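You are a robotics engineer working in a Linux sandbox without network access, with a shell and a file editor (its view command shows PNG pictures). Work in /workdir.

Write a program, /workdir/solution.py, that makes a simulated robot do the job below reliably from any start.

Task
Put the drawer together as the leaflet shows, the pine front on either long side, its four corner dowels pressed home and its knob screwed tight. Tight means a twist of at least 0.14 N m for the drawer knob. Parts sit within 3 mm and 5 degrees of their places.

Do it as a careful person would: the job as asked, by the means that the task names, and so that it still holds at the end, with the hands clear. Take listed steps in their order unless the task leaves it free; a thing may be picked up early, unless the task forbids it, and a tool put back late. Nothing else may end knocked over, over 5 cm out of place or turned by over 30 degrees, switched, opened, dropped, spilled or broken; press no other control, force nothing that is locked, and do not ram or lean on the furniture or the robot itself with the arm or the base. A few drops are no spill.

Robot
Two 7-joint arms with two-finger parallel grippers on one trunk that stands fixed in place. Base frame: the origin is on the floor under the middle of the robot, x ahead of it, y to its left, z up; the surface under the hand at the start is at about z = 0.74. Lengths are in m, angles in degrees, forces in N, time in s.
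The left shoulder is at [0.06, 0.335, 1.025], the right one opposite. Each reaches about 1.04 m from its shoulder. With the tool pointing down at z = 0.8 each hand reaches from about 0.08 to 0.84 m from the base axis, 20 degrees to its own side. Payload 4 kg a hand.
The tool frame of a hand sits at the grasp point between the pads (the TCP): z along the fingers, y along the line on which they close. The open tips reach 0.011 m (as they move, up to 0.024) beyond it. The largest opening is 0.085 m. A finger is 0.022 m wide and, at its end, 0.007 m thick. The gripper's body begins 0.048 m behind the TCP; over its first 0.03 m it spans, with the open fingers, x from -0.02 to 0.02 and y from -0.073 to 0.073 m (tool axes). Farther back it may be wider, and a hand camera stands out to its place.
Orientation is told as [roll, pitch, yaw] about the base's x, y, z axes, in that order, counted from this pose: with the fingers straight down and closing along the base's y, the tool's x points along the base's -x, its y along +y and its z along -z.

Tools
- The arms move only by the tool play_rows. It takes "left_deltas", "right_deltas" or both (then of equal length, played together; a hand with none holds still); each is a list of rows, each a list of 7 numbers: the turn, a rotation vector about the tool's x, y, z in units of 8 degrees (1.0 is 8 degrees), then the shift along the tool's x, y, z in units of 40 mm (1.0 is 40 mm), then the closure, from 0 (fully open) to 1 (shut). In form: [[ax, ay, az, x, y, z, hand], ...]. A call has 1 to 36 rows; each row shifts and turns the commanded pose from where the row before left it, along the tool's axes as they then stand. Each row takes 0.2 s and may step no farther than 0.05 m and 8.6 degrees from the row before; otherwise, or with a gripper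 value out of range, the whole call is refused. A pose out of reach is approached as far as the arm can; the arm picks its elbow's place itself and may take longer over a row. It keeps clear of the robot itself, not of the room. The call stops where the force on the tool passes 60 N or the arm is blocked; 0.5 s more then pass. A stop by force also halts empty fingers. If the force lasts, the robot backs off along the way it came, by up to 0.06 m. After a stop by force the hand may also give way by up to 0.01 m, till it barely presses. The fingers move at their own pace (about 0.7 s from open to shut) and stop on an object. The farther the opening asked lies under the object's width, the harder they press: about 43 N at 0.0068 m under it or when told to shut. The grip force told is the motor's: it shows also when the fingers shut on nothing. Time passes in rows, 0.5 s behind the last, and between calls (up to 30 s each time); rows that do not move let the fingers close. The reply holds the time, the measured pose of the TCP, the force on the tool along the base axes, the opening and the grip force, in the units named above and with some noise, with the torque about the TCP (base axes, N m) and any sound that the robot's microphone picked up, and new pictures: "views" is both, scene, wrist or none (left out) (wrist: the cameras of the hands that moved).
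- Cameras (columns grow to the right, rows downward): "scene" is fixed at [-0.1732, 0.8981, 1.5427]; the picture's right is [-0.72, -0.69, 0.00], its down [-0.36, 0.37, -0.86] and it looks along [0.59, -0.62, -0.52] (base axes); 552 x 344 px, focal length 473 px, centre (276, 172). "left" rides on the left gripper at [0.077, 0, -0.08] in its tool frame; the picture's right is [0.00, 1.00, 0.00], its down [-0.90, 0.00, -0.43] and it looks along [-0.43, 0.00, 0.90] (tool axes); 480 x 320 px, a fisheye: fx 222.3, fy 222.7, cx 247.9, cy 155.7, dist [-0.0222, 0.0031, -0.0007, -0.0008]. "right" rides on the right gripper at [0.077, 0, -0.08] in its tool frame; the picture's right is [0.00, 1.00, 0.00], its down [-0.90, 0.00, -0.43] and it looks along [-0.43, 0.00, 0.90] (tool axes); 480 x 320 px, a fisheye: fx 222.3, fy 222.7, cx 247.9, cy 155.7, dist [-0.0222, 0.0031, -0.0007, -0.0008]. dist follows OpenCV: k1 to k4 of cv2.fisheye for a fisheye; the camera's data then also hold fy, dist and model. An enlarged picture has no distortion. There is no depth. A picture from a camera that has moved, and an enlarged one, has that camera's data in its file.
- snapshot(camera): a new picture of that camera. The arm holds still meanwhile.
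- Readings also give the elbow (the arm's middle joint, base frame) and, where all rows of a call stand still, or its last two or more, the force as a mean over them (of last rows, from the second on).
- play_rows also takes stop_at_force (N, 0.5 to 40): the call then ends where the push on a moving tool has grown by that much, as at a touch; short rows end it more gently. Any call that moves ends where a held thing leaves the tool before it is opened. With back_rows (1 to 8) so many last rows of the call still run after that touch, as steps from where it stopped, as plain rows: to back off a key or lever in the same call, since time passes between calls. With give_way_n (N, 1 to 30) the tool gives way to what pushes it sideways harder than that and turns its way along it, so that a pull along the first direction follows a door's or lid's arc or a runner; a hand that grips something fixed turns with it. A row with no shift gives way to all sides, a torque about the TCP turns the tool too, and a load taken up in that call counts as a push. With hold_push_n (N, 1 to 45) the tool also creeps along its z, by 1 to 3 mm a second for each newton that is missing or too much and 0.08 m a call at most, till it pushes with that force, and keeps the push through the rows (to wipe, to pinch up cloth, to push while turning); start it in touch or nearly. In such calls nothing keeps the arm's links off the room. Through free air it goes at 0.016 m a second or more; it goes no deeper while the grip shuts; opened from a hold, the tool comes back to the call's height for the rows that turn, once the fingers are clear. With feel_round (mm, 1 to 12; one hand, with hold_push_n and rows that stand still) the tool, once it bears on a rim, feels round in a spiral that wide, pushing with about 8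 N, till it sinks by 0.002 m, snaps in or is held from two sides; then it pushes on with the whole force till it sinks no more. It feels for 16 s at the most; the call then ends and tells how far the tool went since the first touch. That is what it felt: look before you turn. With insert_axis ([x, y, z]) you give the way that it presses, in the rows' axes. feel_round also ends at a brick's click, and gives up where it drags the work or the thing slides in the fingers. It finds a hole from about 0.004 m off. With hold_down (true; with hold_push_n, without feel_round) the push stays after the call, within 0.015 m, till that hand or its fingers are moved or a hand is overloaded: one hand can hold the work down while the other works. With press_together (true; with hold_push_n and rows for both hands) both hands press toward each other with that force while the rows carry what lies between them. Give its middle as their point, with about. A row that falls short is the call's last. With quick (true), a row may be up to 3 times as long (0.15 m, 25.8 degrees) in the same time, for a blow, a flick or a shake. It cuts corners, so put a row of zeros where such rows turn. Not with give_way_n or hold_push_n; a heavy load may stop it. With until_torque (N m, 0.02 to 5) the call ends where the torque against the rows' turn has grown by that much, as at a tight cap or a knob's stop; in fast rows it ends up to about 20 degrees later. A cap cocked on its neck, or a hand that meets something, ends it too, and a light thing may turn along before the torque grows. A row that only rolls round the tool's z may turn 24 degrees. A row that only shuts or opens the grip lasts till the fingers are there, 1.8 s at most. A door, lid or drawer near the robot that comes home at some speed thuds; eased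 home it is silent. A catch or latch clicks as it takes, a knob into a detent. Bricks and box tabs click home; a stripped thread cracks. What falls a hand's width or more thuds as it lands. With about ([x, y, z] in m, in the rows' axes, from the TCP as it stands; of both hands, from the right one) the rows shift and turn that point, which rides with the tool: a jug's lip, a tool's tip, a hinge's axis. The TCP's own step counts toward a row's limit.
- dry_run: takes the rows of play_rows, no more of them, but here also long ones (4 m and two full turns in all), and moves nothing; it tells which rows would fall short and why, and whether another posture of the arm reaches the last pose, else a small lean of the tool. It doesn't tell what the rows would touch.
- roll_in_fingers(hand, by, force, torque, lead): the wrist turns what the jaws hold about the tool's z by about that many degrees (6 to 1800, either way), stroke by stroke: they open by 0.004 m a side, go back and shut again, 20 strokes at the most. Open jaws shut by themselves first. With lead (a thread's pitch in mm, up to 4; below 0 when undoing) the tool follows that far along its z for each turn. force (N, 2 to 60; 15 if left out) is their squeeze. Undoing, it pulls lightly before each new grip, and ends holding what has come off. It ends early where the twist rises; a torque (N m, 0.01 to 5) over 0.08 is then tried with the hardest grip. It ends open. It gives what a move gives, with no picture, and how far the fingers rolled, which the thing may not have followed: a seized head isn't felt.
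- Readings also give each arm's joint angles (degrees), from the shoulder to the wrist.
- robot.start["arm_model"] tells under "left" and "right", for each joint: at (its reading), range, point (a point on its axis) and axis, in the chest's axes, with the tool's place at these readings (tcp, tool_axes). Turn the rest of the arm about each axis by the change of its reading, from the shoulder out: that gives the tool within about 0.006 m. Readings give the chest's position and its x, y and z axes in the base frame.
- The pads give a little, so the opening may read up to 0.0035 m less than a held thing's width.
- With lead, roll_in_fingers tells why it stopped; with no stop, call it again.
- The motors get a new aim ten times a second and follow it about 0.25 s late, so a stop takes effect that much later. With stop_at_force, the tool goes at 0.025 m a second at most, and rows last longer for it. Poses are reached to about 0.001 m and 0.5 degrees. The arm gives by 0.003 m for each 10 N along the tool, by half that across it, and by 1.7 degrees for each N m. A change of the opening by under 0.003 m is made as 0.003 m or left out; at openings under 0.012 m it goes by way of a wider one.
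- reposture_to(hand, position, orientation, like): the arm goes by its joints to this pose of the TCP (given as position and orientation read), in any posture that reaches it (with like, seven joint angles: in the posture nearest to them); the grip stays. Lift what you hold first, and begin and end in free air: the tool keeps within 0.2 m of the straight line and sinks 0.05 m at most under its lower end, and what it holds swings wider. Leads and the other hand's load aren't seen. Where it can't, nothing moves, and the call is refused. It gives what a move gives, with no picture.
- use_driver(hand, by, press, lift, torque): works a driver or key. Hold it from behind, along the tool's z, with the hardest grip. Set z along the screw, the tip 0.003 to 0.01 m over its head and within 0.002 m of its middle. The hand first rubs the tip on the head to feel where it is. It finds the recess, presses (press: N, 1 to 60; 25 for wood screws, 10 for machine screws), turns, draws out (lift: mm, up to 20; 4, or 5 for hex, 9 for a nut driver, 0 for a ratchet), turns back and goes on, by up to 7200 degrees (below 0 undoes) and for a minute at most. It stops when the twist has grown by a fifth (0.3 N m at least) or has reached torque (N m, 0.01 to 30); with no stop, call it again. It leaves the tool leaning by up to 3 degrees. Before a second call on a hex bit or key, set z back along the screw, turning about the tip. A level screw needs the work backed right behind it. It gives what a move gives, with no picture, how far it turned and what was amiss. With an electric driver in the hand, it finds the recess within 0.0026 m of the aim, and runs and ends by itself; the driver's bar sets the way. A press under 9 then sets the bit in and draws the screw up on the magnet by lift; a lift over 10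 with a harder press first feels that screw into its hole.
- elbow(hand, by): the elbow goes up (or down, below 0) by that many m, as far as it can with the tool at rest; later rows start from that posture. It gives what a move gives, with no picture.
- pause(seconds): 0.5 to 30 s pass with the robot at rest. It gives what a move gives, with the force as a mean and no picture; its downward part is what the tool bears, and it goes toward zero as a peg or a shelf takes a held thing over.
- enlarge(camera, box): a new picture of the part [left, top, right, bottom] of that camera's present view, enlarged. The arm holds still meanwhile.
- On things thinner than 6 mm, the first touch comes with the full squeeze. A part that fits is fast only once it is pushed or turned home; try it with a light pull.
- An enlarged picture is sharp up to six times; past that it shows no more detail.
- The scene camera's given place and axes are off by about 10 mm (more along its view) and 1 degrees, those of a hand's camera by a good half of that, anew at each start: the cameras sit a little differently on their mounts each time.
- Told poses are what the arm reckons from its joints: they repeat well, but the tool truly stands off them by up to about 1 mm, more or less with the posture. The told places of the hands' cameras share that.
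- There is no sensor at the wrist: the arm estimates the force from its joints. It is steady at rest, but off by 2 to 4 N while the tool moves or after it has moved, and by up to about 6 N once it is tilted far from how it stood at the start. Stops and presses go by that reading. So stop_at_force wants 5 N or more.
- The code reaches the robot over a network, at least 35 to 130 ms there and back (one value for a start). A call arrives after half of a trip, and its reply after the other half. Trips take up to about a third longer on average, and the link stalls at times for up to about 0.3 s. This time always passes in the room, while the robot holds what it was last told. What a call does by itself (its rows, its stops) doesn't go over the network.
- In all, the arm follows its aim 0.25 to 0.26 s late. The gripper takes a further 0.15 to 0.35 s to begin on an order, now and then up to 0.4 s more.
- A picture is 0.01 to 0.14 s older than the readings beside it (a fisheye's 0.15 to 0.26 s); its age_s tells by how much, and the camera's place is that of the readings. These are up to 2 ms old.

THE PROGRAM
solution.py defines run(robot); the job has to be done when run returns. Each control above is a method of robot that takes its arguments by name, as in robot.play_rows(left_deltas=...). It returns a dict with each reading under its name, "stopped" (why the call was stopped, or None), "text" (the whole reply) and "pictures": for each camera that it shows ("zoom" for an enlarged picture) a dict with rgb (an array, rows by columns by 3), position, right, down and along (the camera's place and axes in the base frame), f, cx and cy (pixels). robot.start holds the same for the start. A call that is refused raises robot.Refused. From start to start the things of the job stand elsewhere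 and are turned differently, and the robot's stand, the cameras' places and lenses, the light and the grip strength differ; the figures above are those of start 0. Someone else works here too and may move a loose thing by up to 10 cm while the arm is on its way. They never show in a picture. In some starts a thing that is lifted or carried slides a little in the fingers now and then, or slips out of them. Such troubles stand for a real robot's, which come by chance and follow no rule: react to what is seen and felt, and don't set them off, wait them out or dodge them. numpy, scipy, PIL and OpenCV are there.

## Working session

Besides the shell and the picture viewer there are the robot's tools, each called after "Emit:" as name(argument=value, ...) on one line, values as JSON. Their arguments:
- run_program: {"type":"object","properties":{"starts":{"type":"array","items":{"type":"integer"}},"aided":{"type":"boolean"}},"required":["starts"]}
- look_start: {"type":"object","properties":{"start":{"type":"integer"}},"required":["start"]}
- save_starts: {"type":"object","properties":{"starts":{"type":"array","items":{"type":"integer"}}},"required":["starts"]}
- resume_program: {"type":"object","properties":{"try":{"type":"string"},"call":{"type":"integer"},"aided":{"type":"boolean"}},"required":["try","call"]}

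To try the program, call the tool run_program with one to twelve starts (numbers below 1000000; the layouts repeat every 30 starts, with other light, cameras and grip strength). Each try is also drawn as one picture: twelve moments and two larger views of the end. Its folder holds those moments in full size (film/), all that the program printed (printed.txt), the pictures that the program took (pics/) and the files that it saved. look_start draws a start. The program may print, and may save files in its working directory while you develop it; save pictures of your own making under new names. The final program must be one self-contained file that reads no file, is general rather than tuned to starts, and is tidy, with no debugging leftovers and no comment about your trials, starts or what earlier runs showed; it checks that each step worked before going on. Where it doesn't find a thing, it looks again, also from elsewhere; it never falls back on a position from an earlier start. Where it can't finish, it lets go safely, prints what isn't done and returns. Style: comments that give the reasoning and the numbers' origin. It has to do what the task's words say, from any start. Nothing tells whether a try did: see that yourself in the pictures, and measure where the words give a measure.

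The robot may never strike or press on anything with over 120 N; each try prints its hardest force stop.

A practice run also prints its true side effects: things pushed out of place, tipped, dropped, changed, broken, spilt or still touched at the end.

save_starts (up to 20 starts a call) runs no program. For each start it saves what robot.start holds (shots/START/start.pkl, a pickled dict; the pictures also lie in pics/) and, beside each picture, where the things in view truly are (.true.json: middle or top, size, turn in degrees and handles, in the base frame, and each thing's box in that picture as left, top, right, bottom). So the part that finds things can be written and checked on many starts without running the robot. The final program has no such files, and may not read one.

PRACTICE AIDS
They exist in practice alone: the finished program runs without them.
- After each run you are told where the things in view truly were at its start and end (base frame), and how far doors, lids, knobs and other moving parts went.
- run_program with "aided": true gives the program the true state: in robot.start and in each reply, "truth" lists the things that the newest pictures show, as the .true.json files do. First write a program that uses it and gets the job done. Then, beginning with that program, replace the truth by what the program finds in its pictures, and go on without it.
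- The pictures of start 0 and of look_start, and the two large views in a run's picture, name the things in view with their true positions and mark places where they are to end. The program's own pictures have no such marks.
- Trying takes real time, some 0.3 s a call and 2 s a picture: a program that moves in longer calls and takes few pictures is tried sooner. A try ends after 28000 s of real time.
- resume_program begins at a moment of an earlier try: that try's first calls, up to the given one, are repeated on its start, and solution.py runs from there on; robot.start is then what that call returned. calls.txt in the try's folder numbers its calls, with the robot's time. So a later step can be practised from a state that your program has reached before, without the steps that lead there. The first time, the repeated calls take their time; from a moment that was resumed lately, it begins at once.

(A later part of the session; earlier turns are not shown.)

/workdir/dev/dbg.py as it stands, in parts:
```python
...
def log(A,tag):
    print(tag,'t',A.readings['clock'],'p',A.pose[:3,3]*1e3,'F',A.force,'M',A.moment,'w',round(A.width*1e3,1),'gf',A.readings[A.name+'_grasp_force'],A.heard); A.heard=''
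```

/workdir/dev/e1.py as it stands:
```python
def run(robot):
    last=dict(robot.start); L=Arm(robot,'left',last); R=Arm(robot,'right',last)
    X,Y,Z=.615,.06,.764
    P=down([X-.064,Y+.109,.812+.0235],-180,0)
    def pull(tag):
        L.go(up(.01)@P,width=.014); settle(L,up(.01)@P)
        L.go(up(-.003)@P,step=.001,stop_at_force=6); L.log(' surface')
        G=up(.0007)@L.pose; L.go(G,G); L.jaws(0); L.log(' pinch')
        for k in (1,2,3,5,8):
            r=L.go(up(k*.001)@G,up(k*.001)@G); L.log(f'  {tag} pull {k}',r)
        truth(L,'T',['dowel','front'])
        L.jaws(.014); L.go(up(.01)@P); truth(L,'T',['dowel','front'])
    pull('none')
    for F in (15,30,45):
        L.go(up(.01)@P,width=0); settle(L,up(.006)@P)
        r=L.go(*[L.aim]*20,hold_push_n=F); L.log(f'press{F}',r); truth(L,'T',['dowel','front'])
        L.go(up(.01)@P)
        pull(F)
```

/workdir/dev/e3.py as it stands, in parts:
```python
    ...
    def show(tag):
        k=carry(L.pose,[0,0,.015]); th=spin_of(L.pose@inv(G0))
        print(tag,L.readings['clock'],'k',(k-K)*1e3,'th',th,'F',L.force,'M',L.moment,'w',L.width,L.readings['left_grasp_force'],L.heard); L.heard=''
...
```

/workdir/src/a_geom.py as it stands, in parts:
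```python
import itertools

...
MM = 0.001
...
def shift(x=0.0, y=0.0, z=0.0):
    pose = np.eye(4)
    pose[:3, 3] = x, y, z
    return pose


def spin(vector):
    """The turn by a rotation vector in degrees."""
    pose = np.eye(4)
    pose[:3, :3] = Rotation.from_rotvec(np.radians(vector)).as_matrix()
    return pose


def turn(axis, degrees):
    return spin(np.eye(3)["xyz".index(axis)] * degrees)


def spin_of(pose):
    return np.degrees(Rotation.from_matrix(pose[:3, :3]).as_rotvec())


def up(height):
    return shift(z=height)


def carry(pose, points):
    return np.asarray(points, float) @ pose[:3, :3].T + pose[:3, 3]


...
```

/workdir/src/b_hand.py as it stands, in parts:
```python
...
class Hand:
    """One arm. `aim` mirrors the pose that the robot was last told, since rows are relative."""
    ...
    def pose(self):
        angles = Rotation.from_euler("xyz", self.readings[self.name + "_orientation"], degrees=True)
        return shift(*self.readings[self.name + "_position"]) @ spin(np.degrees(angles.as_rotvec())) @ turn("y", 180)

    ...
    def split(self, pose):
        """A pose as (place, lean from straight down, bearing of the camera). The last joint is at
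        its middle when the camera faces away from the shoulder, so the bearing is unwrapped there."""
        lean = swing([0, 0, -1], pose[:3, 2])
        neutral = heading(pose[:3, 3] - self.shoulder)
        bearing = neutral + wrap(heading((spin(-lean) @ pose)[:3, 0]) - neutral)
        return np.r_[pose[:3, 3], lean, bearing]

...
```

View /workdir/pics/m1.png

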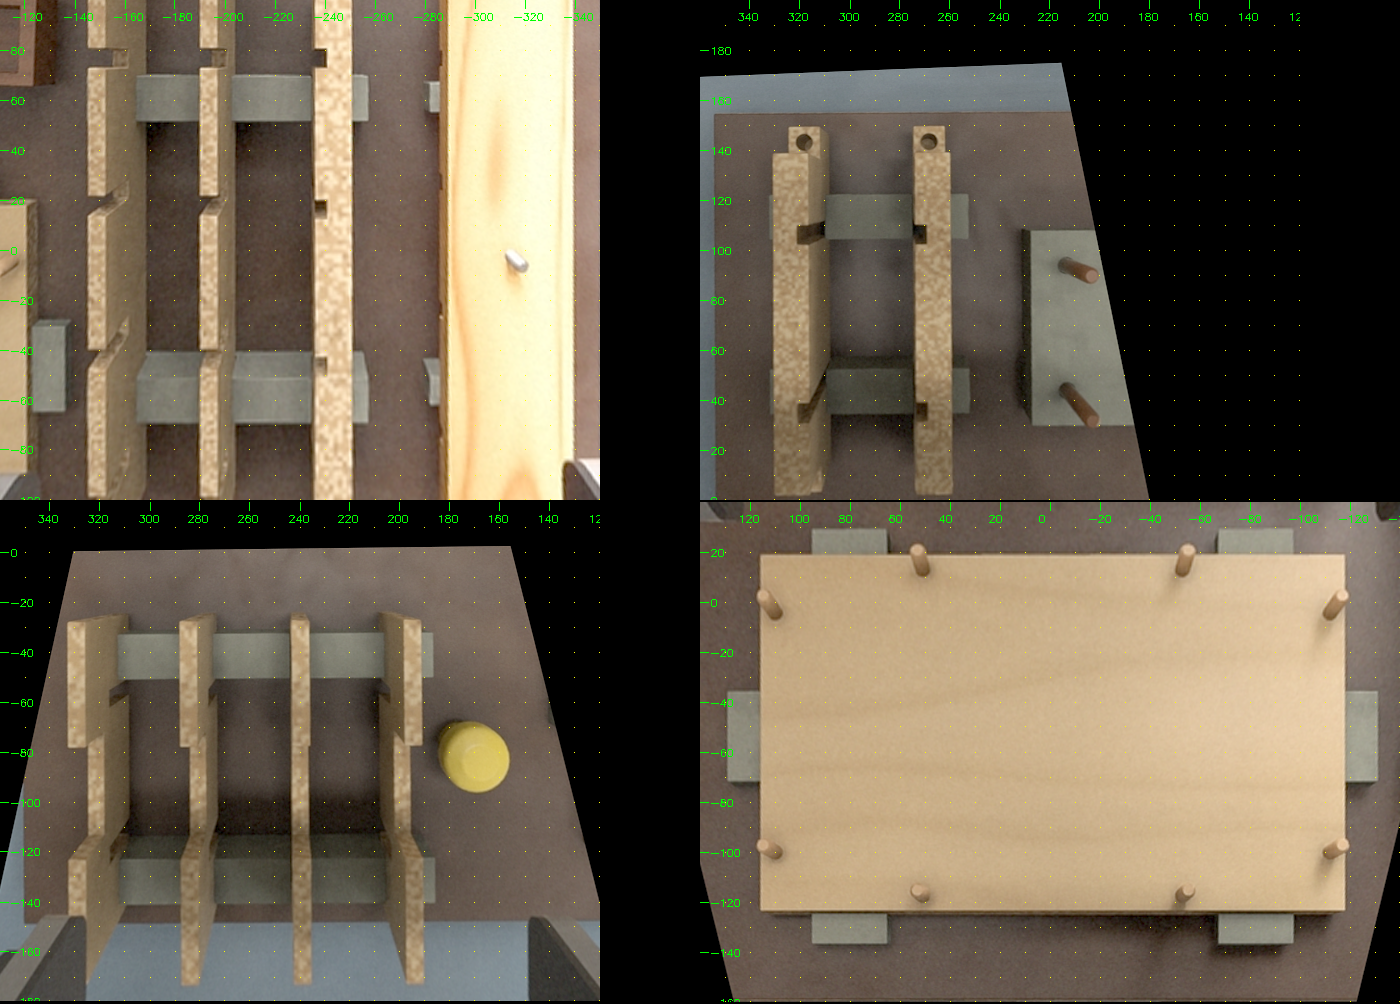

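```bash
cd /workdir && cat > src/c_shapes.py <<'E'


# ---------------------------------------------------------------- shapes (given in mm, kept in m)

def box(size, x=0.0, y=0.0, z=0.0):
    return np.array([x, y, z]) + np.outer([-0.5, 0.5], size)


def span(x, y, z):
    return np.sort(np.transpose([x, y, z]), axis=0).astype(float)


def inside(boxes, points, margin=0.0):
    points = np.asarray(points)[..., None, :]
    return ((points > boxes[:, 0] - margin) & (points < boxes[:, 1] + margin)).all(-1).any(-1)


def skin(boxes, spacing):
    """Points on the faces of the boxes."""
    points = []
    for low, high in boxes:
        ticks = [np.linspace(a, b, int(np.ceil((b - a) / spacing)) + 1) for a, b in zip(low, high)]
        grid = np.stack(np.meshgrid(*ticks), -1).reshape(-1, 3)
        points.append(grid[((grid == low) | (grid == high)).any(1)])
    return np.vstack(points)


def circle(radius, z, count):
    angles = np.linspace(0, 2 * np.pi, count + 1)
    return np.c_[radius * np.cos(angles), radius * np.sin(angles), np.full(count + 1, z)]


class Blocks:
    """Boxes less cuts. `holes` are (x, y, z, diameter) of bores' mouths, `pegs` only hide things."""

    def __init__(self, stuff, blocks, cuts=(), holes=(), pegs=(), turns=(0,)):
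        self.stuff, self.twins = stuff, [turn("z", angle) for angle in turns]
        blocks, cuts, self.pegs = (np.reshape(b, (-1, 2, 3)) * MM for b in (blocks, cuts, pegs))
        self.bounds = np.array([blocks.min((0, 1)), blocks.max((0, 1))])
        planes = [np.unique(np.round(np.r_[blocks, cuts][..., a], 6)) for a in range(3)]
        cells = np.stack(np.meshgrid(*[(p[1:] + p[:-1]) / 2 for p in planes], indexing="ij"), -1)
        solid = inside(blocks, cells) & ~inside(cuts, cells)
        self.boxes = self.merged(solid.copy(), planes) if len(cuts) else blocks
        self.lines, self.corners = self.outer_edges(solid, planes)
        self.pieces = np.vstack([self.cut_up(*line) for line in self.lines])
        for x, y, z, diameter in holes:
            rim = (circle(diameter / 2, z, 10) + [x, y, 0]) * MM
            self.pieces = np.r_[self.pieces, np.stack([rim[:-1], rim[1:]], 1)]
        self.marks = np.arange(len(self.pieces)) >= len(self.pieces) - 10 * len(holes)

    @cached_property
    def points(self):
        return skin(self.boxes, 2 * MM)

    @staticmethod
    def merged(solid, planes):
        boxes = []
        while solid.any():
            low = np.argwhere(solid)[0]
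            high = low + 1
            for step in np.eye(3, dtype=int):
                while (high + step <= solid.shape).all() and solid[tuple(map(slice, low, high + step))].all():
                    high = high + step
            solid[tuple(map(slice, low, high))] = False
            boxes.append([[p[i] for p, i in zip(planes, end)] for end in (low, high)])
        return np.array(boxes)

    @staticmethod
    def outer_edges(solid, planes):
        """Grid lines with just one solid cell round them, and the normals of their two faces."""
        lines, corners = [], []
        for a in range(3):
            order = [a, (a + 1) % 3, (a + 2) % 3]
            cells = np.pad(solid.transpose(order), 1).astype(int)
            quarters = {(i, j): cells[:, i:cells.shape[1] - 1 + i, j:cells.shape[2] - 1 + j] for i in (0, 1) for j in (0, 1)}
            for (i, j), quarter in quarters.items():
                steps = np.diff(quarter * (sum(quarters.values()) == 1), axis=0).transpose(1, 2, 0)
                for first, last in zip(np.argwhere(steps > 0), np.argwhere(steps < 0)):
                    lines.append([[planes[k][np.roll(end, 1)[order.index(k)]] for k in range(3)] for end in (first, last)])
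                    corners.append([np.eye(3)[order[1]] * (1 - 2 * i), np.eye(3)[order[2]] * (1 - 2 * j)])
        return np.array(lines), np.array(corners)

    @staticmethod
    def cut_up(a, b):
        """Pieces of up to 8 mm: long enough to average the chipboard's speckle out."""
        ends = np.linspace(a, b, int(np.ceil(norm(b - a) / (8 * MM))) + 1)
        return np.stack([ends[:-1], ends[1:]], 1)

    def outline(self, eye):
        return self.pieces, self.marks


class Turned:
    """A body of revolution about z, from (z, radius) pairs."""

    def __init__(self, stuff, profile, reversible=False):
        self.stuff = stuff
        self.twins = [turn("z", angle) @ turn("x", flip) for angle in range(0, 360, 15) for flip in (0, 180)[:1 + reversible]]
        z, radius = np.transpose(profile) * MM
        self.levels = np.unique(np.r_[z, np.arange(z[0], z[-1], MM)].round(6))
        self.radii = np.interp(self.levels, z, radius)
        self.points = np.vstack([circle(r, level, 24) for level, r in zip(self.levels, self.radii)])
        self.bounds = np.array([self.points.min(0), self.points.max(0)])
        self.pegs, self.boxes = self.bounds[None], np.zeros((0, 2, 3))
        self.profile = z, radius

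    def outline(self, eye):
        """The silhouette from `eye`: rims and grazing lines, less what lies before or behind a cross-section."""
        z, radius = self.profile
        rims = [circle(r, level, 8 + int(r / MM)) for level, r in zip(z, radius)]
        pieces = [np.stack([rim[:-1], rim[1:]], 1) for rim in rims]
        ends = [np.c_[rim[:-1, :2] + rim[1:, :2]] for rim in rims]
        for rim, middle, r in zip(pieces, ends, radius):     # tangents instead of chords
            rim[..., :2] *= (2 * r / norm(middle, axis=1))[:, None, None]
        for k in range(len(z) - 1):
            slope = (radius[k + 1] - radius[k]) / (z[k + 1] - z[k])
            cosine = (radius[k] + slope * (eye[2] - z[k])) / (norm(eye[:2]) + 1e-9)
            if abs(cosine) < 1 and z[k + 1] - z[k] > 2 * MM:
                for angle in np.arctan2(eye[1], eye[0]) + np.array([-1, 1]) * np.arccos(cosine):
                    pieces.append(Blocks.cut_up(*[np.array([radius[j] * np.cos(angle), radius[j] * np.sin(angle), z[j]]) for j in (k, k + 1)]))
        pieces = np.vstack(pieces)
        rays = pieces.mean(1) - eye
        crossings = eye[:2] + rays[:, None, :2] * ((self.levels - eye[2]) / (rays[:, 2:] + 1e-12))[..., None]
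        free = (norm(crossings, axis=2) > self.radii - 0.1 * MM).all(1)
        return pieces[free], np.zeros(free.sum(), bool)


# The kit, as measured in enlarged pictures. Panels: x along them, y through them (grooves at +y), z up.
def grooves(places):
    return [box([6.7, 4, 48], x, 4) for x in places]


def long_wall(stuff, pegs=()):
    return Blocks(stuff, box([230, 12, 48]), grooves([-76, -26, 26, 76]) + [box([12.3, 12, 24], s * 108.85, 0, -12) for s in (-1, 1)],
                  [(s * 109, 0, 24, 6.3) for s in (-1, 1)], pegs)


SIDE = Blocks("wood", box([140, 12, 48]), grooves([-30, 30]) + [box([12.3, 12, 24], s * 63.85, 0, 12) for s in (-1, 1)],
              [(s * 64, 0, 0, 6.4) for s in (-1, 1)])
BACK = long_wall("wood")
FRONT = long_wall("pine", box([5, 11, 5], y=-11.5))
LONG = Blocks("wood", box([213, 6, 44]), [box([6.7, 6, 22.5], x, 0, 10.75) for x in (-76, -26, 26, 76)], turns=(0, 180))
SHORT = Blocks("wood", box([123, 6, 44]), [box([37.9, 6, 16], z=14)] + [box([6.7, 6, 22.5], x, 0, -10.75) for x in (-30, 30)],
               turns=(0, 180))
TROUGH = Blocks("walnut", box([203, 37, 18]), box([193, 27, 14], z=2), turns=(0, 180))
DOWEL = Turned("walnut", [(-21.5, 1.8), (-20, 3), (20, 3), (21.5, 1.8)], reversible=True)
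KNOB = Turned("yellow", [(-12, 8), (-9, 8), (-8, 6.5), (-1, 6.5), (2, 13), (9, 13), (12, 7)])

# The drawer's frame has its origin on top of the bottom's middle, x away from the robot.
SIGNS = [(1, 1), (-1, 1), (-1, -1), (1, -1)]
BOTTOM = Blocks("wood", box([140, 230, 9], z=-4.5),
                pegs=[box([6, 6, 10], sx * x, sy * y, 5) for x, y in ((64, 51), (47, 109)) for sx, sy in SIGNS])

# The board's frame is the drawer's when the bottom lies in the middle of its stops.
BOARD = Blocks("board", span([-105, 215], [-360, 360], [-24, -9]))
RACKS = Blocks("rack", [box([12, 30, 6], sx * 77, sy * 81, -6) for sx, sy in SIGNS] + [box([36, 12, 6], 0, s * 122, -6) for s in (-1, 1)]
               + [span([x - 9, x + 9], y, [-9, 9]) for x, y in ((-5, (-256, -146)), (115, (-256, -146)), (100, (251, 331)),
                                                                 (170, (251, 331)), (-75, (187, 329)), (15, (187, 329)))]
               + [span([x - 6, x + 6], [-338, -282], [-9, 3]) for x in (-5, 115)] + [span([85, 165], [158, 228], [-9, 6])],
               [span([-20, 130], [y - t, y + t], [-6, 9]) for y, t in ((-240, 6.7), (-198, 3.7), (-160, 3.7))]
               + [span([85, 185], [y - 6.7, y + 6.7], [-6, 9]) for y in (267, 315)]
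               + [span([-90, 30], [y - 3.7, y + 3.7], [-6, 9]) for y in (201, 239, 277, 315)])


def place(x, y, z, yaw=0):
    return shift(x * MM, y * MM, z * MM) @ turn("z", yaw)


class Thing:
    def __init__(self, name, shape, pose):
        self.name, self.shape, self.pose = name, shape, pose

    def at(self, pose):
        return Thing(self.name, self.shape, pose)

    @property
    def middle(self):
        return self.pose[:3, 3]
E
cat > src/d_vision.py <<'E'


# ---------------------------------------------------------------- pictures and edge fitting

class View:
    """A picture, its camera's pose (`mount` corrects the told one) and the hands that it may show."""

    def __init__(self, picture, mount, hands=()):
        self.picture, self.hands = picture, list(hands)
        self.image = picture["rgb"].astype(np.float32)
        u, _, v = np.linalg.svd(np.c_[picture["right"], picture["down"], picture["along"]])
        self.camera = shift(*picture["position"])
        self.camera[:3, :3] = u @ v
        self.camera = self.camera @ mount

    @property
    def eye(self):
        return self.camera[:3, 3]

    def project(self, points):
        local, lens = (np.asarray(points) - self.eye) @ self.camera[:3, :3], self.picture
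        if lens.get("model") == "fisheye":
            radius = norm(local[..., :2], axis=-1, keepdims=True) + 1e-12
            angle = np.arctan2(radius, local[..., 2:])
            flat = local[..., :2] / radius * angle * np.polyval([*lens["dist"][::-1], 1], angle ** 2)
        else:
            flat = local[..., :2] / np.maximum(local[..., 2:], 1e-3)
        return flat * [lens["f"], lens.get("fy", lens["f"])] + [lens["cx"], lens["cy"]]

    def shows(self, pixels, margin=3):
        within = ((pixels > margin) & (pixels < np.array(self.image.shape[1::-1]) - margin)).all(-1)
        if self.picture.get("model") == "fisheye":       # the lens's circle ends about a radian from its axis
            within &= norm(pixels - [self.picture["cx"], self.picture["cy"]], axis=-1) < 0.95 * self.picture["f"]
        return within

    def sample(self, pixels):
        grid = (pixels.reshape(len(pixels), -1, 2) - 0.5).astype(np.float32)
        return cv2.remap(self.image, grid, None, cv2.INTER_LINEAR, borderMode=cv2.BORDER_REPLICATE).reshape(*pixels.shape[:-1], 3)


def cast(things, eye, rays):
    """What unit rays meet first: distance, index of the thing (-1: none), face normal (0: a peg)."""
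    depth, who, facing = np.full(len(rays), np.inf), np.full(len(rays), -1), np.zeros((len(rays), 3))
    for index, thing in enumerate(things):
        boxes = np.r_[thing.shape.boxes, thing.shape.pegs] - carry(inv(thing.pose), eye)
        slopes = 1 / (rays @ thing.pose[:3, :3] + 1e-12)
        a, b = boxes.min((0, 1)) * slopes, boxes.max((0, 1)) * slopes
        live = np.flatnonzero(np.maximum(np.minimum(a, b).max(1), 0) < np.minimum(np.maximum(a, b).min(1), depth))
        if not len(live):
            continue
        a, b = boxes[:, 0] * slopes[live, None], boxes[:, 1] * slopes[live, None]
        entry = np.minimum(a, b)
        near = entry.max(2)
        near[(near > np.maximum(a, b).min(2)) | (near < 0)] = np.inf
        first = near.argmin(1)
        rows = np.flatnonzero(near.min(1) < depth[live])
        hit, first = live[rows], first[rows]
        depth[hit], who[hit] = near[rows, first], index
        facing[hit] = thing.pose[:3, :3].T[entry[rows, first].argmax(1)] * (first < len(thing.shape.boxes))[:, None]
    return depth, who, facing


def unit(vectors):
    return vectors / (norm(vectors, axis=-1, keepdims=True) + 1e-12)


class Edges:
    """The edges of `things` that a view should show, and the steps of colour found across each."""

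    def __init__(self, view, things, others):
        self.view = view
        outlines = [thing.shape.outline(carry(inv(thing.pose), view.eye)) for thing in things]
        ends = np.vstack([carry(thing.pose, pieces) for thing, (pieces, _) in zip(things, outlines)])
        marks = np.concatenate([marks for _, marks in outlines])
        owner = np.repeat(np.arange(len(things)), [len(pieces) for pieces, _ in outlines])
        pixels = view.project(ends)
        keep = view.shows(pixels).all(1) & (norm(pixels[:, 1] - pixels[:, 0], axis=1) > 1.5)
        ends, marks, owner, pixels = ends[keep], marks[keep], owner[keep], pixels[keep]
        points, along = ends.mean(1), pixels[:, 1] - pixels[:, 0]
        middle, across = view.project(points), unit(along[:, ::-1] * [-1, 1])
        # pixels across the edge for each metre that the point moves
        gain = np.stack([((view.project(points + step) - middle) * across).sum(1) for step in np.eye(3) * 1e-5], 1) * 1e5

        # What lies a pixel to either side tells whether the edge is in sight and how strong it should be.
        round_ones = np.array([isinstance(thing.shape, Turned) for thing in things])
        scene = [thing for thing, is_round in zip(things, round_ones) if not is_round] + list(others) + view.hands
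        aside = gain / (gain ** 2).sum(1, keepdims=True)
        depth, who, facing = cast(scene, view.eye, unit(np.r_[points - aside, points + aside] - view.eye))
        depth, who, facing = depth.reshape(2, -1), who.reshape(2, -1), facing.reshape(2, -1, 3)
        stuff = np.array([thing.shape.stuff for thing in scene] + ["table"])[who]
        distance = norm(points - view.eye, axis=1)
        behind = depth - distance
        slack = 0.3 * MM + 3 * norm(aside, axis=1)
        own = who == (np.cumsum(~round_ones) - 1)[owner]
        flush = (stuff[0] == stuff[1]) & ((facing[0] * facing[1]).sum(1) ** 2 > 0.97)
        weight = np.where(stuff[0] != stuff[1], 1.0, np.where(flush, 0.25 * (abs(np.subtract(*np.minimum(behind, 1))) > 4 * slack), 0.6))
        weight = np.where(marks, 1.0, weight) * (own & (abs(behind) < 4 * slack)).any(0) * ((behind > -slack) | own & (behind > -4 * slack)).all(0) * (behind > -slack).any(0)
        weight = np.where(round_ones[owner], 1.0 * (behind > -slack).all(0), weight)
        weight *= ~((who >= 0) & ~facing.any(2)).any(0) | round_ones[owner] & (behind > 0).all(0)
        weight *= np.minimum(norm(ends[:, 1] - ends[:, 0], axis=1) / (6 * MM), 1) ** 0.5 * np.minimum(norm(along, axis=1) / 6, 1)
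        keep = weight > 0
        self.points, self.gain, self.weight, self.owner = points[keep], gain[keep], weight[keep], owner[keep]
        self.middle, self.along, self.across = middle[keep], along[keep], across[keep]
        self.stuff, self.own = stuff[:, keep], own[:, keep]

    def lever(self, frame):
        """Pixels across each edge for a shift (m) along and a turn (degrees) about the axes of `frame`."""
        moment = np.radians(np.cross(self.points - frame[:3, 3], self.gain))
        return np.c_[self.gain @ frame[:3, :3], moment @ frame[:3, :3]]

    def measure(self, reach, count=4):
        """Offsets (pixels) and strengths (0 to 1) of the clearest steps within `reach` of each edge."""
        if not len(reach):
            return np.zeros((2, 0, count))
        offsets = np.arange(-np.ceil(reach.max()) - 3, np.ceil(reach.max()) + 4)
        lengthwise = np.linspace(-0.4, 0.4, 9)[:, None, None] * self.along[:, None, None]
        profile = self.view.sample(self.middle[:, None, None] + lengthwise + offsets[:, None] * self.across[:, None, None]).mean(1)
        slope = norm(gaussian_filter1d(profile, 1.0, axis=1, order=1, mode="nearest"), axis=2)
        contrast = slope / (norm(gaussian_filter1d(profile, 2.0, axis=1, mode="nearest"), axis=2) + 40)
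        before, at, after = slope[:, :-2], slope[:, 1:-1], slope[:, 2:]
        where = offsets[1:-1] + 0.5 * (before - after) / np.minimum(before - 2 * at + after, -1e-6)
        strength = contrast[:, 1:-1] ** 2 / (contrast[:, 1:-1] ** 2 + 0.03 ** 2)
        strength *= (at >= before) & (at > after) & (abs(where) < reach[:, None])
        best = np.argsort(-strength, axis=1)[:, :count]
        return np.stack([np.take_along_axis(np.clip(where, -99, 99), best, 1), np.take_along_axis(strength, best, 1)])


def moved(frame, motion):
    return frame @ shift(*motion[:3]) @ spin(motion[3:]) @ inv(frame)


def agreement(shifts, offsets, strengths, tolerance):
    """For edges moved by `shifts` pixels: how well the best step of each agrees, and where it lies."""
    fits = strengths * np.exp(-0.5 * ((offsets - shifts[..., None]) / tolerance[..., None]) ** 2)
    best = fits.argmax(-1)
    return np.take_along_axis(fits, best[..., None], -1)[..., 0], offsets[np.arange(len(offsets)), best]


def solve(lever, weight, offsets, strengths, prior, starts):
    """The motion (in standard deviations, expected at `prior`) that lays the edges on the steps.
    Parallel edges lie close, so it starts from many guesses, each with a tolerance that shrinks."""
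    guesses = np.random.default_rng(0).normal(size=(starts, lever.shape[1]))
    guesses[0] = 0
    wide = np.maximum(0.3 * norm(lever, axis=1), 1.0) if starts > 1 else np.ones(len(lever))
    squares = (lever[:, :, None] * lever[:, None]).reshape(len(lever), -1)
    for share in (1, 1, 0.7, 0.7, 0.4, 0.4, 0.2, 0, 0, 0):
        tolerance = wide ** share * 0.8
        fits, targets = agreement(guesses @ lever.T, offsets, strengths, tolerance)
        trust = weight * fits / tolerance ** 2
        normal = (trust @ squares).reshape(len(guesses), *[lever.shape[1]] * 2) + np.eye(lever.shape[1])
        scores = fits @ weight - 0.5 * ((guesses - prior) ** 2).sum(1)
        guesses = np.linalg.solve(normal, ((trust * targets) @ lever + prior)[..., None])[..., 0]
    return guesses[scores.argmax()]


def fit(things, others, views, frame, doubt, starts=40):
    """The rigid motion that lays `things` on the views. `doubt`: the standard deviations of its
    shift (mm) along and its turn (degrees) about the axes of `frame`."""
    doubt = np.asarray(doubt, float) * [MM, MM, MM, 1, 1, 1]
    total = np.zeros(6)
    for breadth, tries in ((1.0, starts), (0.3, starts // 4 + 1), (0.0, 1)):
        edges = [Edges(view, [thing.at(moved(frame, total * doubt) @ thing.pose) for thing in things], others) for view in views]
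        levers = [e.lever(moved(frame, total * doubt) @ frame) * doubt for e in edges]
        if sum(map(len, levers)) < 6:
            break
        steps = np.concatenate([e.measure(np.clip(2.5 * breadth * norm(lever, axis=1), 3, 50)) for e, lever in zip(edges, levers)], 1)
        total += solve(np.vstack(levers), np.concatenate([e.weight for e in edges]), *steps, -total, tries)
    return moved(frame, total * doubt)


def evidence(things, others, views):
    """The weight of the edges that should show, and the share of it that does."""
    seen = expected = 0.0
    for view in views:
        edges = Edges(view, things, others)
        zero = np.zeros(len(edges.weight))
        if len(zero):
            seen += agreement(zero, *edges.measure(zero + 3), zero + 1.0)[0] @ edges.weight
            expected += edges.weight.sum()
    return expected, seen / (expected + 1e-9)
E
sed -i 's/^import itertools$/import itertools\nfrom functools import cached_property/' src/a_geom.py
cat > dev/lib.py <<'E'
import glob,pickle,time,json,sys
for f in sorted(glob.glob('/workdir/src/*.py')): exec(compile(open(f).read(),f,'exec'))
np.set_printoptions(precision=2,suppress=True,linewidth=200)
def draw(view,things,others,scale=1.5,gamma=.7):
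    im=cv2.resize((255*(view.image[:,:,::-1]/255)**gamma).astype(np.uint8),None,fx=scale,fy=scale,interpolation=cv2.INTER_CUBIC)
    e=Edges(view,things,others); z=np.zeros(len(e.weight))
    if len(z):
        a=agreement(z,*e.measure(z+3),z+1)[0]
        for m,t,k,w in zip(e.middle,e.along,a,e.weight):
            p,q=[tuple(int(x) for x in ((m+s*t)*scale-.5)*16) for s in(-.3,.3)]
            cv2.line(im,p,q,(0,255,0) if k>.5 else (255,128,0) if w<.3 else (0,0,255),1,cv2.LINE_AA,4)
    return im
def grid(ims,cols,out='/workdir/pics/m1.png'):
    H=max(i.shape[0] for i in ims);W=max(i.shape[1] for i in ims)
    ims=[cv2.copyMakeBorder(i,0,H-i.shape[0],0,W-i.shape[1],0) for i in ims]
    while len(ims)%cols: ims.append(np.zeros_like(ims[0]))
    cv2.imwrite(out,np.vstack([np.hstack(ims[i:i+cols]) for i in range(0,len(ims),cols)]))
def dp(a,b):
    return np.r_[(a[:3,3]-b[:3,3])*1e3,spin_of(a@inv(b))]
E
cat > dev/t8.py <<'E'
exec(open('/workdir/dev/lib.py').read())
cal=pickle.load(open('dev/cal1.pkl','rb'))
def load(f):
    p=pickle.load(open(f,'rb')); x=cal[p['cam']]
    return View(p,shift(*x[:3])@spin(np.degrees(x[3:])))
D=shift(.615,.06,.764)
T=[Thing('board',BOARD,D),Thing('racks',RACKS,D),Thing('bottom',BOTTOM,D),
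 Thing('sideA',SIDE,D@place(135,267,18)),Thing('sideB',SIDE,D@place(135,315,18,180)),Thing('back',BACK,D@place(55,-240,18)),
 Thing('front',FRONT,D@place(55,-310,9)@turn('x',-90)),Thing('l1',LONG,D@place(55,-160,16)),Thing('l2',LONG,D@place(55,-198,16))]
T+=[Thing('s%d'%y,SHORT,D@place(-30,y,16)) for y in (201,239,277,315)]
T+=[Thing('d',DOWEL,D@place(x,y,16.5)) for x in (100,150) for y in (174,212)]
tr={t['name']:t for c in ('left','right','scene') for t in json.load(open(f'shots/1/pics/000_{c}.true.json'))['things']}
T+=[Thing('knob',KNOB,shift(*tr['drawer knob']['centre'])),Thing('trough',TROUGH,shift(*tr['pencil trough']['centre'])@turn('z',tr['pencil trough']['yaw']))]
fs=[f'runs/006_start1/{n}.pkl' for n in 'rb0_0 rb1_0 rb2_0 rb3_0 r0_0 r1_0'.split()]+[f'runs/007_start1/{n}.pkl' for n in 'ls0_0 ls0_1 ls1_0 ls1_1 ls2_0 ls3_0 ls7_0 ls8_0 lt_0'.split()]
V=[load(f) for f in fs]
if __name__=='__main__':
  for t in T:
    o=[u for u in T if u is not t]; t0=time.time()
    M=fit([t],o,V,shift(*t.middle),[2,2,1,1,1,1]); 
    print(t.name,dp(M@t.pose,t.pose),np.array(evidence([t.at(M@t.pose)],o,V)),round(time.time()-t0,2)); t.pose=M@t.pose
  grid([draw(V[i],T,[],1.05) for i in (1,2,4,6,10,11)],3)
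E
python3 dev/t8.py
```

```text
board [-1.86 -0.82 -0.04 -0.05 -0.61  0.15] [836.52   0.54] 0.21
racks [-0.18 -1.06  0.98 -0.08 -0.    0.26] [1566.21    0.47] 0.54
bottom [ 0.74 -1.1   1.14  0.06  0.11 -0.  ] [501.74   0.67] 0.15
sideA [-1.99  1.36 -0.61  0.28  0.19  0.33] [234.88   0.64] 0.1
sideB [-1.88  1.41 -0.6   0.22  0.21  0.33] [266.36   0.62] 0.1
back [ 0.57 -1.09  1.44  0.03  0.05  0.02] [456.37   0.83] 0.15
front [ 0.56 -1.03  1.38 -0.35  0.04  0.  ] [406.83   0.8 ] 0.13
l1 [ 0.71 -1.17  1.23  0.17  0.07  0.05] [570.9    0.77] 0.26
l2 [ 0.68 -1.17  1.35  0.    0.03  0.03] [434.72   0.84] 0.13
s201 [-1.84  1.07 -0.19 -0.02  0.19  0.4 ] [202.46   0.69] 0.18
s239 [-2.22  1.19 -0.11  0.02  0.12  0.38] [188.59   0.69] 0.18
s277 [-2.2   1.29 -0.11  0.14  0.11  0.38] [224.38   0.63] 0.23
s315 [-2.17  1.36 -0.13  0.21  0.11  0.34] [226.4    0.66] 0.18
d [-0.34  1.65  0.55  0.01 -0.45 -0.  ] [41.97  0.54] 0.16
d [-0.57  1.67  0.51  0.14  0.2  -0.  ] [59.63  0.48] 0.18
d [-0.71  1.33 -0.55  0.15 -0.77  0.  ] [40.75  0.52] 0.16
d [-0.65  2.59  0.47  0.15 -0.04 -0.  ] [55.09  0.72] 0.19
knob [-1.54  0.98 -1.32  0.11 -0.2  -0.  ] [54.07  0.68] 0.2
trough [ 0.56 -0.95  1.12  0.03  0.49 -0.09] [567.98   0.63] 0.46
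```

View /workdir/pics/m1.png

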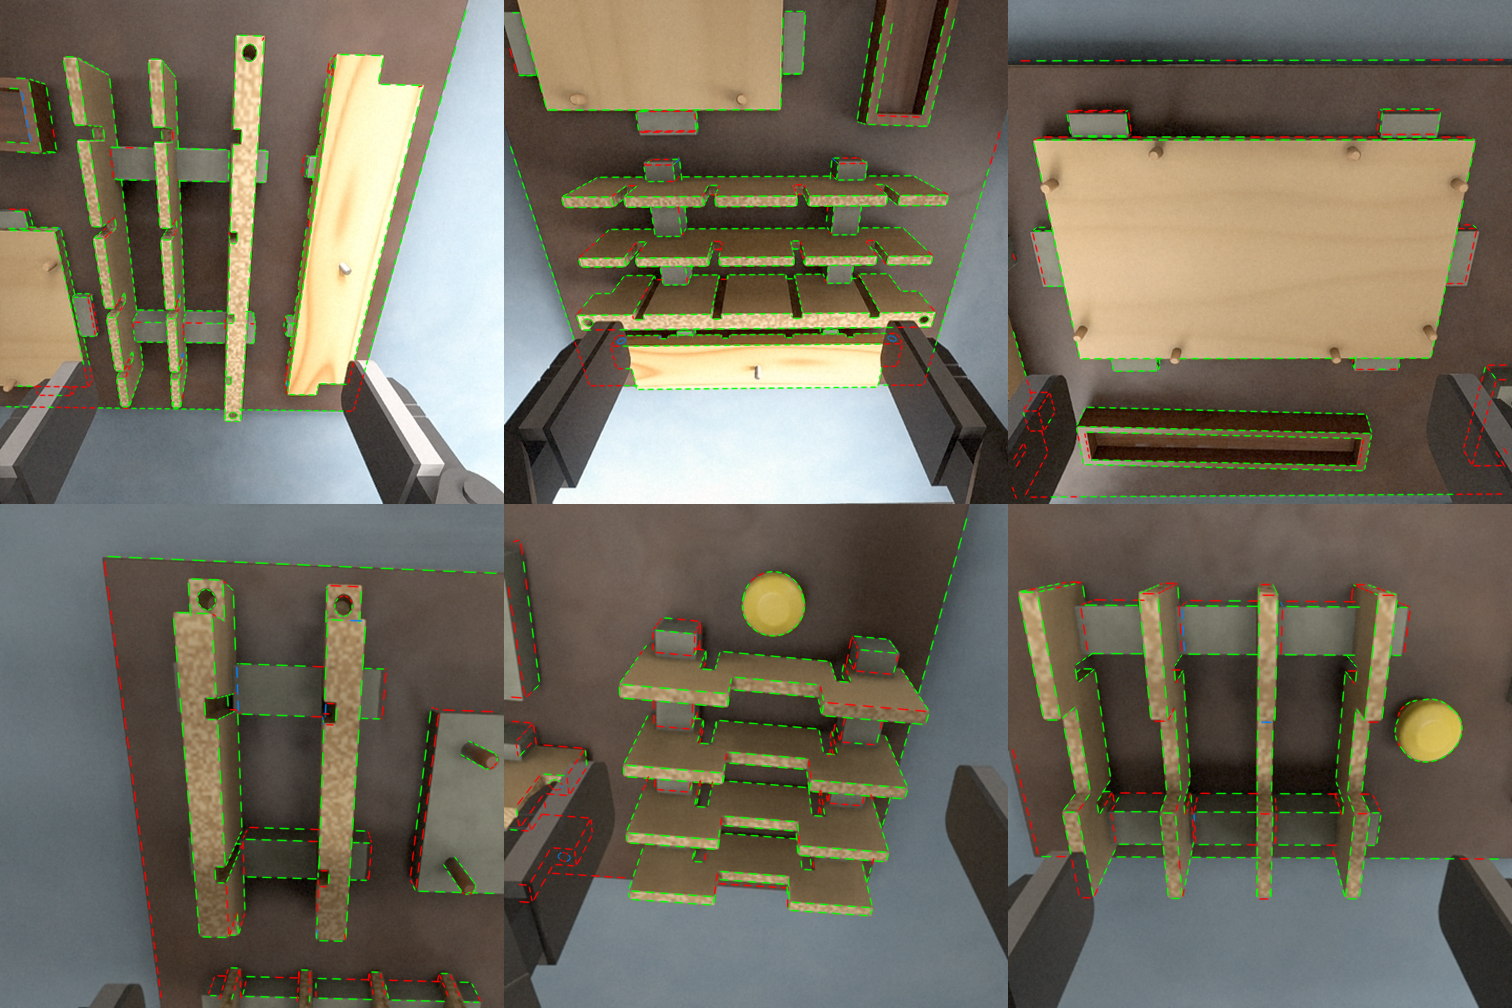

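```bash
cd /workdir && cat > dev/t9.py <<'E'
exec(open('/workdir/dev/lib.py').read())
fs=sorted(glob.glob('runs/006_start1/r*_0.pkl')+glob.glob('runs/007_start1/l*_0.pkl')+glob.glob('runs/025_start5/*.pkl'))
for f in fs:
    p=pickle.load(open(f,'rb')); h=Hand(None,p['rd'],p['cam'])
    print(f[5:],p['cam'],h.pose[:3,3],carry(inv(h.pose),p['position'])*1e3,(p['position']-carry(h.pose,[.077,0,-.08]))*1e3,p['rd'][p['cam']+'_position'])
print({k:v for k,v in p.items() if k not in('rgb','rd')})
E
python3 dev/t9.py | cut -c1-250
```

```text
006_start1/r0_0.pkl right [0.58 0.06 0.93] [ 76.4   -0.83 -79.3 ] [ 0.6  -0.83 -0.7 ] [0.5795, 0.0596, 0.9298]
006_start1/r1_0.pkl right [0.62 0.06 0.88] [ 76.3   -0.83 -79.4 ] [ 0.7  -0.83 -0.6 ] [0.6199, 0.0604, 0.8804]
006_start1/r2_0.pkl right [0.61 0.06 0.93] [ 75.9    0.44 -79.5 ] [ 0.44 -1.1  -0.5 ] [0.6105, 0.0606, 0.93]
006_start1/r3_0.pkl right [0.61 0.05 0.93] [ 77.59   0.94 -79.5 ] [ 0.6  -0.93 -0.5 ] [0.6094, 0.0493, 0.9298]
006_start1/r4_0.pkl right [0.61 0.06 0.93] [ 78.04  -0.19 -79.41] [ 0.36 -0.99 -0.6 ] [0.6103, 0.0602, 0.9294]
006_start1/rb0_0.pkl right [ 0.67 -0.17  0.9 ] [ 77.88  -0.46 -79.43] [ 0.6  -0.79 -0.57] [0.67, -0.17, 0.9006]
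006_start1/rb1_0.pkl right [ 0.67 -0.17  0.9 ] [ 77.39   1.15 -79.5 ] [ 0.41 -1.14 -0.5 ] [0.6707, -0.1697, 0.8996]
006_start1/rb2_0.pkl right [ 0.67 -0.12  0.9 ] [ 75.94   0.45 -79.37] [ 0.45 -1.06 -0.63] [0.6702, -0.1202, 0.8999]
006_start1/rb3_0.pkl right [ 0.67 -0.15  0.9 ] [ 76.64  -0.89 -79.46] [ 0.36 -0.89 -0.53] [0.6695, -0.1502, 0.8996]
007_start1/l2_0.pkl left [0.61 0.06 0.93] [ 77.7  -0.7 -79.8] [-0.69  0.7  -0.2 ] [0.6103, 0.0601, 0.9304]
007_start1/l3_0.pkl left [0.61 0.06 0.93] [ 76.23  -0.91 -79.6 ] [-0.79  0.9  -0.4 ] [0.6106, 0.0603, 0.93]
007_start1/l4_0.pkl left [0.61 0.06 0.93] [ 75.64   0.71 -79.47] [-0.83  1.29 -0.53] [0.6103, 0.0603, 0.9308]
007_start1/l5_0.pkl left [0.61 0.06 0.88] [ 76.15  -1.19 -80.09] [-0.85  1.19 -0.13] [0.6096, 0.0596, 0.8793]
007_start1/ls0_0.pkl left [0.72 0.33 0.9 ] [ 76.16  -1.07 -79.8 ] [-0.86  1.06 -0.2 ] [0.7189, 0.3306, 0.9002]
007_start1/ls1_0.pkl left [0.72 0.3  0.9 ] [ 75.54   0.58 -79.7 ] [-0.71  1.41 -0.3 ] [0.7199, 0.3, 0.9005]
007_start1/ls2_0.pkl left [0.58 0.25 0.88] [ 75.63   0.59 -79.8 ] [-0.71  1.31 -0.2 ] [0.5846, 0.2501, 0.8802]
007_start1/ls3_0.pkl left [0.59 0.3  0.88] [ 76.28  -1.16 -79.9 ] [-0.72  1.17 -0.1 ] [0.5856, 0.3001, 0.8805]
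007_start1/ls7_0.pkl left [0.59 0.42 0.86] [ 77.92  -0.9  -79.59] [-0.89  0.92 -0.4 ] [0.5852, 0.4204, 0.8602]
007_start1/ls8_0.pkl left [0.73 0.42 0.86] [ 77.9   -0.51 -79.5 ] [-0.51  0.9  -0.5 ] [0.7299, 0.42, 0.8601]
007_start1/lt_0.pkl left [0.68 0.1  0.88] [ 78.3   -0.84 -79.8 ] [-0.84  1.3  -0.2 ] [0.6814, 0.0992, 0.8799]
025_start5/ms14.pkl left [0.59 0.21 0.82] [ 74.51   1.72 -77.69] [-1.28 -1.73 -3.15] [0.5851, 0.2113, 0.8239]
025_start5/sl11_4.pkl left [0.59 0.33 0.84] [ 75.91   0.   -80.37] [-1.14 -0.01 -0.12] [0.5854, 0.3253, 0.8418]
025_start5/sl12_0.pkl left [0.59 0.29 0.89] [ 75.89   0.06 -80.05] [-1.03 -0.06 -0.43] [0.5851, 0.2869, 0.8922]
025_start5/sl13_1.pkl left [0.6  0.01 0.86] [ 75.66  -0.44 -80.  ] [-1.21  0.44 -0.57] [0.5999, 0.0111, 0.8616]
025_start5/sl13_4.pkl left [0.59 0.25 0.84] [ 75.6    0.34 -80.14] [-1.33 -0.34 -0.46] [0.5852, 0.2495, 0.8402]
025_start5/sl3_0.pkl right [ 0.67 -0.23  0.91] [ 77.47  -0.06 -79.07] [ 0.82  0.06 -0.65] [0.6706, -0.2301, 0.9069]
025_start5/sl4_3.pkl right [ 0.63 -0.17  0.87] [ 77.84  -0.18 -80.16] [0.84 0.18 0.17] [0.6295, -0.1707, 0.8697]
025_start5/sl9_4.pkl right [ 0.67 -0.15  0.85] [ 77.87   0.14 -79.4 ] [ 1.04 -0.14 -0.18] [0.6693, -0.15, 0.8512]
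{'position': array([ 0.71, -0.15,  0.96]), 'right': array([-0., -1.,  0.]), 'down': array([-1.  ,  0.  ,  0.01]), 'along': array([-0.01, -0.  , -1.  ]), 'f': 222.3, 'cx': 247.9, 'cy': 155.7, 'fy': 222.7, 'dist': array([-0.02,  0.  , -0.  , -0.  ]), '
```

```bash
cd /workdir && cat > dev/t10.py <<'E'
exec(open('/workdir/dev/lib.py').read())
import matplotlib
E
python3 dev/t10.py 2>&1 | tail -1; cat > dev/t10.py <<'E'
exec(open('/workdir/dev/lib.py').read())
for s in range(30):
    st=pickle.load(open(f'shots/{s}/start.pkl','rb'))
    T=[t for c in ('left','right','scene') for t in json.load(open(f'shots/{s}/pics/000_{c}.true.json'))['things']]
    l=max([t['centre'] for t in T if 'long' in t['name']],key=lambda c:c[1]); B=np.array([l[0],l[1]+.16,0])
    g=lambda n:[t['centre'] for t in T if n in t['name']][0]
    v=View(st['pictures']['right'],np.eye(4)); out=[]
    for n,P in (('bot',B+[-.09,-.04,.764]),('board',B+[-.135,-.2,.755]),('table',B+[-.22,-.05,.74]),('pine',B+[-.08,-.31,.779]),('knob',np.array(g('knob'))+[0,0,.01])):
        u=v.project(P); c=np.median(v.sample((u+np.mgrid[-2:3,-2:3].reshape(2,-1).T)[None])[0],0)
        out.append(f"{n} {c[0]:3.0f} {c[1]:3.0f} {c[2]:3.0f} [{np.log(c[0]/c[1]):5.2f} {np.log(c[1]/c[2]):5.2f}]")
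    if s%2==0 or s in(17,21,25,27): print(f'{s:2}',' '.join(out))
st=pickle.load(open(f'shots/0/start.pkl','rb')); print(st['arm_model']['left'])
E
python3 dev/t10.py
```

```text
ModuleNotFoundError: No module named 'matplotlib'
 0 bot 243 190 126 [ 0.25  0.41] board 107  78  63 [ 0.31  0.21] table 131 140 144 [-0.07 -0.03] pine 255 194 110 [ 0.27  0.57] knob 254 228  95 [ 0.11  0.88]
 2 bot 220 178 122 [ 0.21  0.38] board 107  88  76 [ 0.20  0.15] table 112 128 135 [-0.14 -0.05] pine 234 225 167 [ 0.04  0.30] knob 148 121  48 [ 0.20  0.93]
 4 bot 218 172 111 [ 0.24  0.44] board 111  86  69 [ 0.25  0.22] table 113 124 124 [-0.09 -0.00] pine 255 254 176 [ 0.00  0.36] knob 234 188  63 [ 0.22  1.09]
 6 bot 240 200 146 [ 0.18  0.31] board 117  92  83 [ 0.23  0.10] table 129 141 153 [-0.09 -0.08] pine 248 224 166 [ 0.10  0.30] knob 237 210  99 [ 0.12  0.75]
 8 bot 215 175 118 [ 0.21  0.39] board  95  73  63 [ 0.26  0.15] table 110 122 126 [-0.10 -0.03] pine 232 187 118 [ 0.21  0.46] knob 217 190  86 [ 0.13  0.79]
10 bot 187 151  98 [ 0.21  0.43] board  84  69  56 [ 0.20  0.20] table  95 108 110 [-0.12 -0.02] pine 249 194 118 [ 0.25  0.50] knob 130 108  41 [ 0.19  0.97]
12 bot 254 245 186 [ 0.04  0.27] board 115  93  81 [ 0.21  0.15] table 137 157 173 [-0.14 -0.10] pine 255 225 141 [ 0.12  0.47] knob 254 254 161 [ 0.00  0.46]
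14 bot 222 172 112 [ 0.25  0.43] board  90  69  55 [ 0.27  0.22] table 112 120 122 [-0.08 -0.01] pine 239 170  90 [ 0.34  0.63] knob 229 188  70 [ 0.20  0.99]
16 bot 193 154 104 [ 0.23  0.40] board 103  85  76 [ 0.19  0.12] table 108 119 125 [-0.10 -0.05] pine  41  26  19 [ 0.45  0.32] knob 210 174  67 [ 0.19  0.95]
17 bot 178 137  89 [ 0.26  0.43] board  93  67  54 [ 0.32  0.22] table  83  90  95 [-0.08 -0.06] pine 239 172  97 [ 0.33  0.57] knob 196 153  51 [ 0.24  1.09]
18 bot 241 197 135 [ 0.20  0.37] board  69  51  44 [ 0.29  0.16] table 125 142 152 [-0.13 -0.07] pine 249 223 152 [ 0.11  0.39] knob 144 125  58 [ 0.14  0.78]
20 bot 244 220 164 [ 0.10  0.30] board 109  85  74 [ 0.25  0.13] table 137 150 160 [-0.09 -0.07] pine 239 210 146 [ 0.13  0.37] knob 247 243 143 [ 0.02  0.53]
21 bot 227 205 147 [ 0.10  0.33] board 104  83  74 [ 0.22  0.12] table 135 148 154 [-0.09 -0.04] pine 221 169 111 [ 0.27  0.42] knob 222 212 116 [ 0.05  0.60]
22 bot 238 206 154 [ 0.14  0.29] board 106  90  85 [ 0.17  0.06] table 121 142 156 [-0.16 -0.10] pine 252 248 192 [ 0.02  0.26] knob 225 195  84 [ 0.14  0.85]
24 bot 233 189 130 [ 0.21  0.37] board 129 110  98 [ 0.16  0.12] table 126 142 149 [-0.11 -0.05] pine  76  68  61 [ 0.10  0.12] knob 202 165  67 [ 0.20  0.90]
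25 bot 255 243 172 [ 0.05  0.34] board 113  98  86 [ 0.14  0.13] table 159 179 184 [-0.11 -0.03] pine 255 255 231 [ 0.00  0.10] knob 170 151  83 [ 0.12  0.60]
26 bot 195 156 109 [ 0.22  0.36] board 102  84  77 [ 0.19  0.09] table  96 107 118 [-0.11 -0.10] pine 239 215 154 [ 0.11  0.33] knob 202 164  62 [ 0.21  0.98]
27 bot 254 217 151 [ 0.16  0.36] board 136 109  92 [ 0.22  0.17] table 127 142 147 [-0.11 -0.04] pine 254 255 250 [-0.00  0.02] knob 254 237  84 [ 0.07  1.03]
28 bot 255 229 156 [ 0.11  0.38] board 127 106  88 [ 0.18  0.19] table 148 164 161 [-0.11  0.02] pine 255 237 159 [ 0.07  0.40] knob 255 249 132 [ 0.02  0.63]
{'at': [3.08, 34.93, 43.25, 73.99, -23.34, 79.87, -141.09], 'range': [[-175.0, 175.0], [-126.0, 126.0], [-175.0, 175.0], [2.0, 145.0], [-175.0, 175.0], [-117.0, 117.0], [-175.0, 175.0]], 'point': [[0.06, 0.33, -0.1284], [0.0603, 0.3354, 0.0], [0.1809, 0.3353, 0.1725], [0.3045, 0.324, 0.3425], [0.4676, 0.448, 0.3035], [0.5488, 0.5134, 0.285], [0.5488, 0.5137, 0.1176]], 'axis': [[0.0, 0.0, -1.0], [0.0537, 0.9986, 0.0], [0.5718, -0.0307, 0.8198], [-0.5218, 0.7575, 0.3923], [0.7662, 0.6184, -0.1747], [-0.6277, 0.7784, 0.0024], [-0.0007, 0.0026, -1.0]], 'slides': [False, False, False, False, False, False, False], 'tcp': [0.5487, 0.5141, -0.0245], 'tool_axes': [[-1.0, 0.0005, 0.0007], [0.0005, 1.0, 0.0026], [-0.0007, 0.0026, -1.0]]}
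```

```bash
cd /workdir && grep -rh -i -A3 "dry" runs/*/printed.txt | head -12 | cut -c1-600; grep -n "dry_run" dev/*.py | head -5; grep -n "feel_round" dev/e1.py dev/e2.py dev/base2.py | cut -c1-300; grep -h -i "felt\|first touch" runs/*/printed.txt | head -5 | cut -c1-400; sed -n 1,60p dev/e2.py | cut -c1-220
```

```text
dev/base2.py:81:        r=A.go(A.aim,A.aim,hold_push_n=push,feel_round=feel); A.log(tag+' feel',r); print('   rest',A.err(G))
dev/base2.py:96:        r=A.go(A.aim,A.aim,hold_push_n=push,feel_round=feel,insert_axis=ax); A.log(tag+' feel',r); print('   rest',A.err(G))
side0 feel t 31.6 p [615.1 -49.3 809.8] [-0.1, -0.1, -180.0] F [1.2 1.6 3.3] M [-0.13, 0.16, 0.13] w 12.0 gf 46.0 the left tool went since the first touch: [0.0, -0.0002, -0.0084] | stopped in row 2 (left hand): it sank and bears again, or is held from two sides; the commanded pose is now the measured one
back feel t 96.3 p [674.9  62.5 819.9] [0.6, 0.4, -94.6] F [ 2.3  0.8 -0.8] M [-0.4, 0.16, 0.13] w 12.0 gf 46.1 the right tool went since the first touch: [-0.0015, 0.0062, -0.026] | stopped in row 2 (right hand): it sank and bears again, or is held from two sides; the commanded pose is now the measured one
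front feel t 153.4 p [550.2  61.  818.1] [0.2, 4.1, 89.9] F [1.9 0.2 1.6] M [0.04, 0.37, -0.01] w 12.0 gf 46.0 the left tool went since the first touch: [-0.0007, 0.0046, -0.014] | stopped in row 2 (left hand): it sank and bears again, or is held from two sides; the commanded pose is now the measured one
long1 feel t 507.8 p [584.6  55.1 782.2] [0.0, 21.7, -90.4] F [-1.9 -1.9 11.1] M [0.04, 0.3, -0.04] w 0.0 gf 37.1 the right tool went since the first touch: [-0.0012, -0.0047, -0.0504] | stops so far: 2
 feel t 604.0 p [615.6  86.  797.9] [-0.5, 14.9, -179.1] F [-2.   2.5  7.4] M [-0.13, -0.09, -0.14] w 6.1 gf 44.5 the left tool went since the first touch: [0.0005, 0.0005, -0.0003]
def run(robot):
    last=dict(robot.start); L=Arm(robot,'left',last); R=Arm(robot,'right',last)
    G0=down([.51,.06,.90],-180,50)
    R.go(down([.40,-.35,.98],-90,0))
    L.go(down([.45,.25,1.0],-90,20),down([.48,.1,.95],-180,40)); print(settle(L,G0))
    z=[0,0,0,0,0,0,0]
    for v in (.004,.0004,.014):
        for sg in (1,-1):
            L.call('play_rows',left_deltas=[[0,0,0,0,sg*v,0,0]]*33+[z]*3); print(v*33*40,L.err(G0))
    K=ap(G0,[0,0,.015])
    def at(th,dx=0): return T(K+[dx,0,0])@turn('x',th)@T(-K)@G0
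    def arc(a,b,st=5): 
        n=int(np.ceil(abs(b-a)/st)); return [at(a+(b-a)*i/n) for i in range(1,n+1)]
    L.go(*arc(0,-35))
    for s1,s2 in ((5,8),(8,5),(7,7)):
      for i in range(6):
        L.go(*arc(-35,35,s1),*[at(35)]*2); e=L.err(at(35))
        L.go(*arc(35,-35,s2),*[at(-35)]*2); print(s1,s2,e,L.err(at(-35)))
    ax=G0[:3,:3].T@[1,0,0]
    for i in range(8):
        L.call('play_rows',left_deltas=[[*(ax*5/8),0,0,0,0]]*14+[z]*2,about=[0,0,.015]); e=L.err(at(35))
        L.call('play_rows',left_deltas=[[*(-ax*70/9/8),0,0,0,0]]*9+[z]*2,about=[0,0,.015]); print('about',e,L.err(at(-35)))
```

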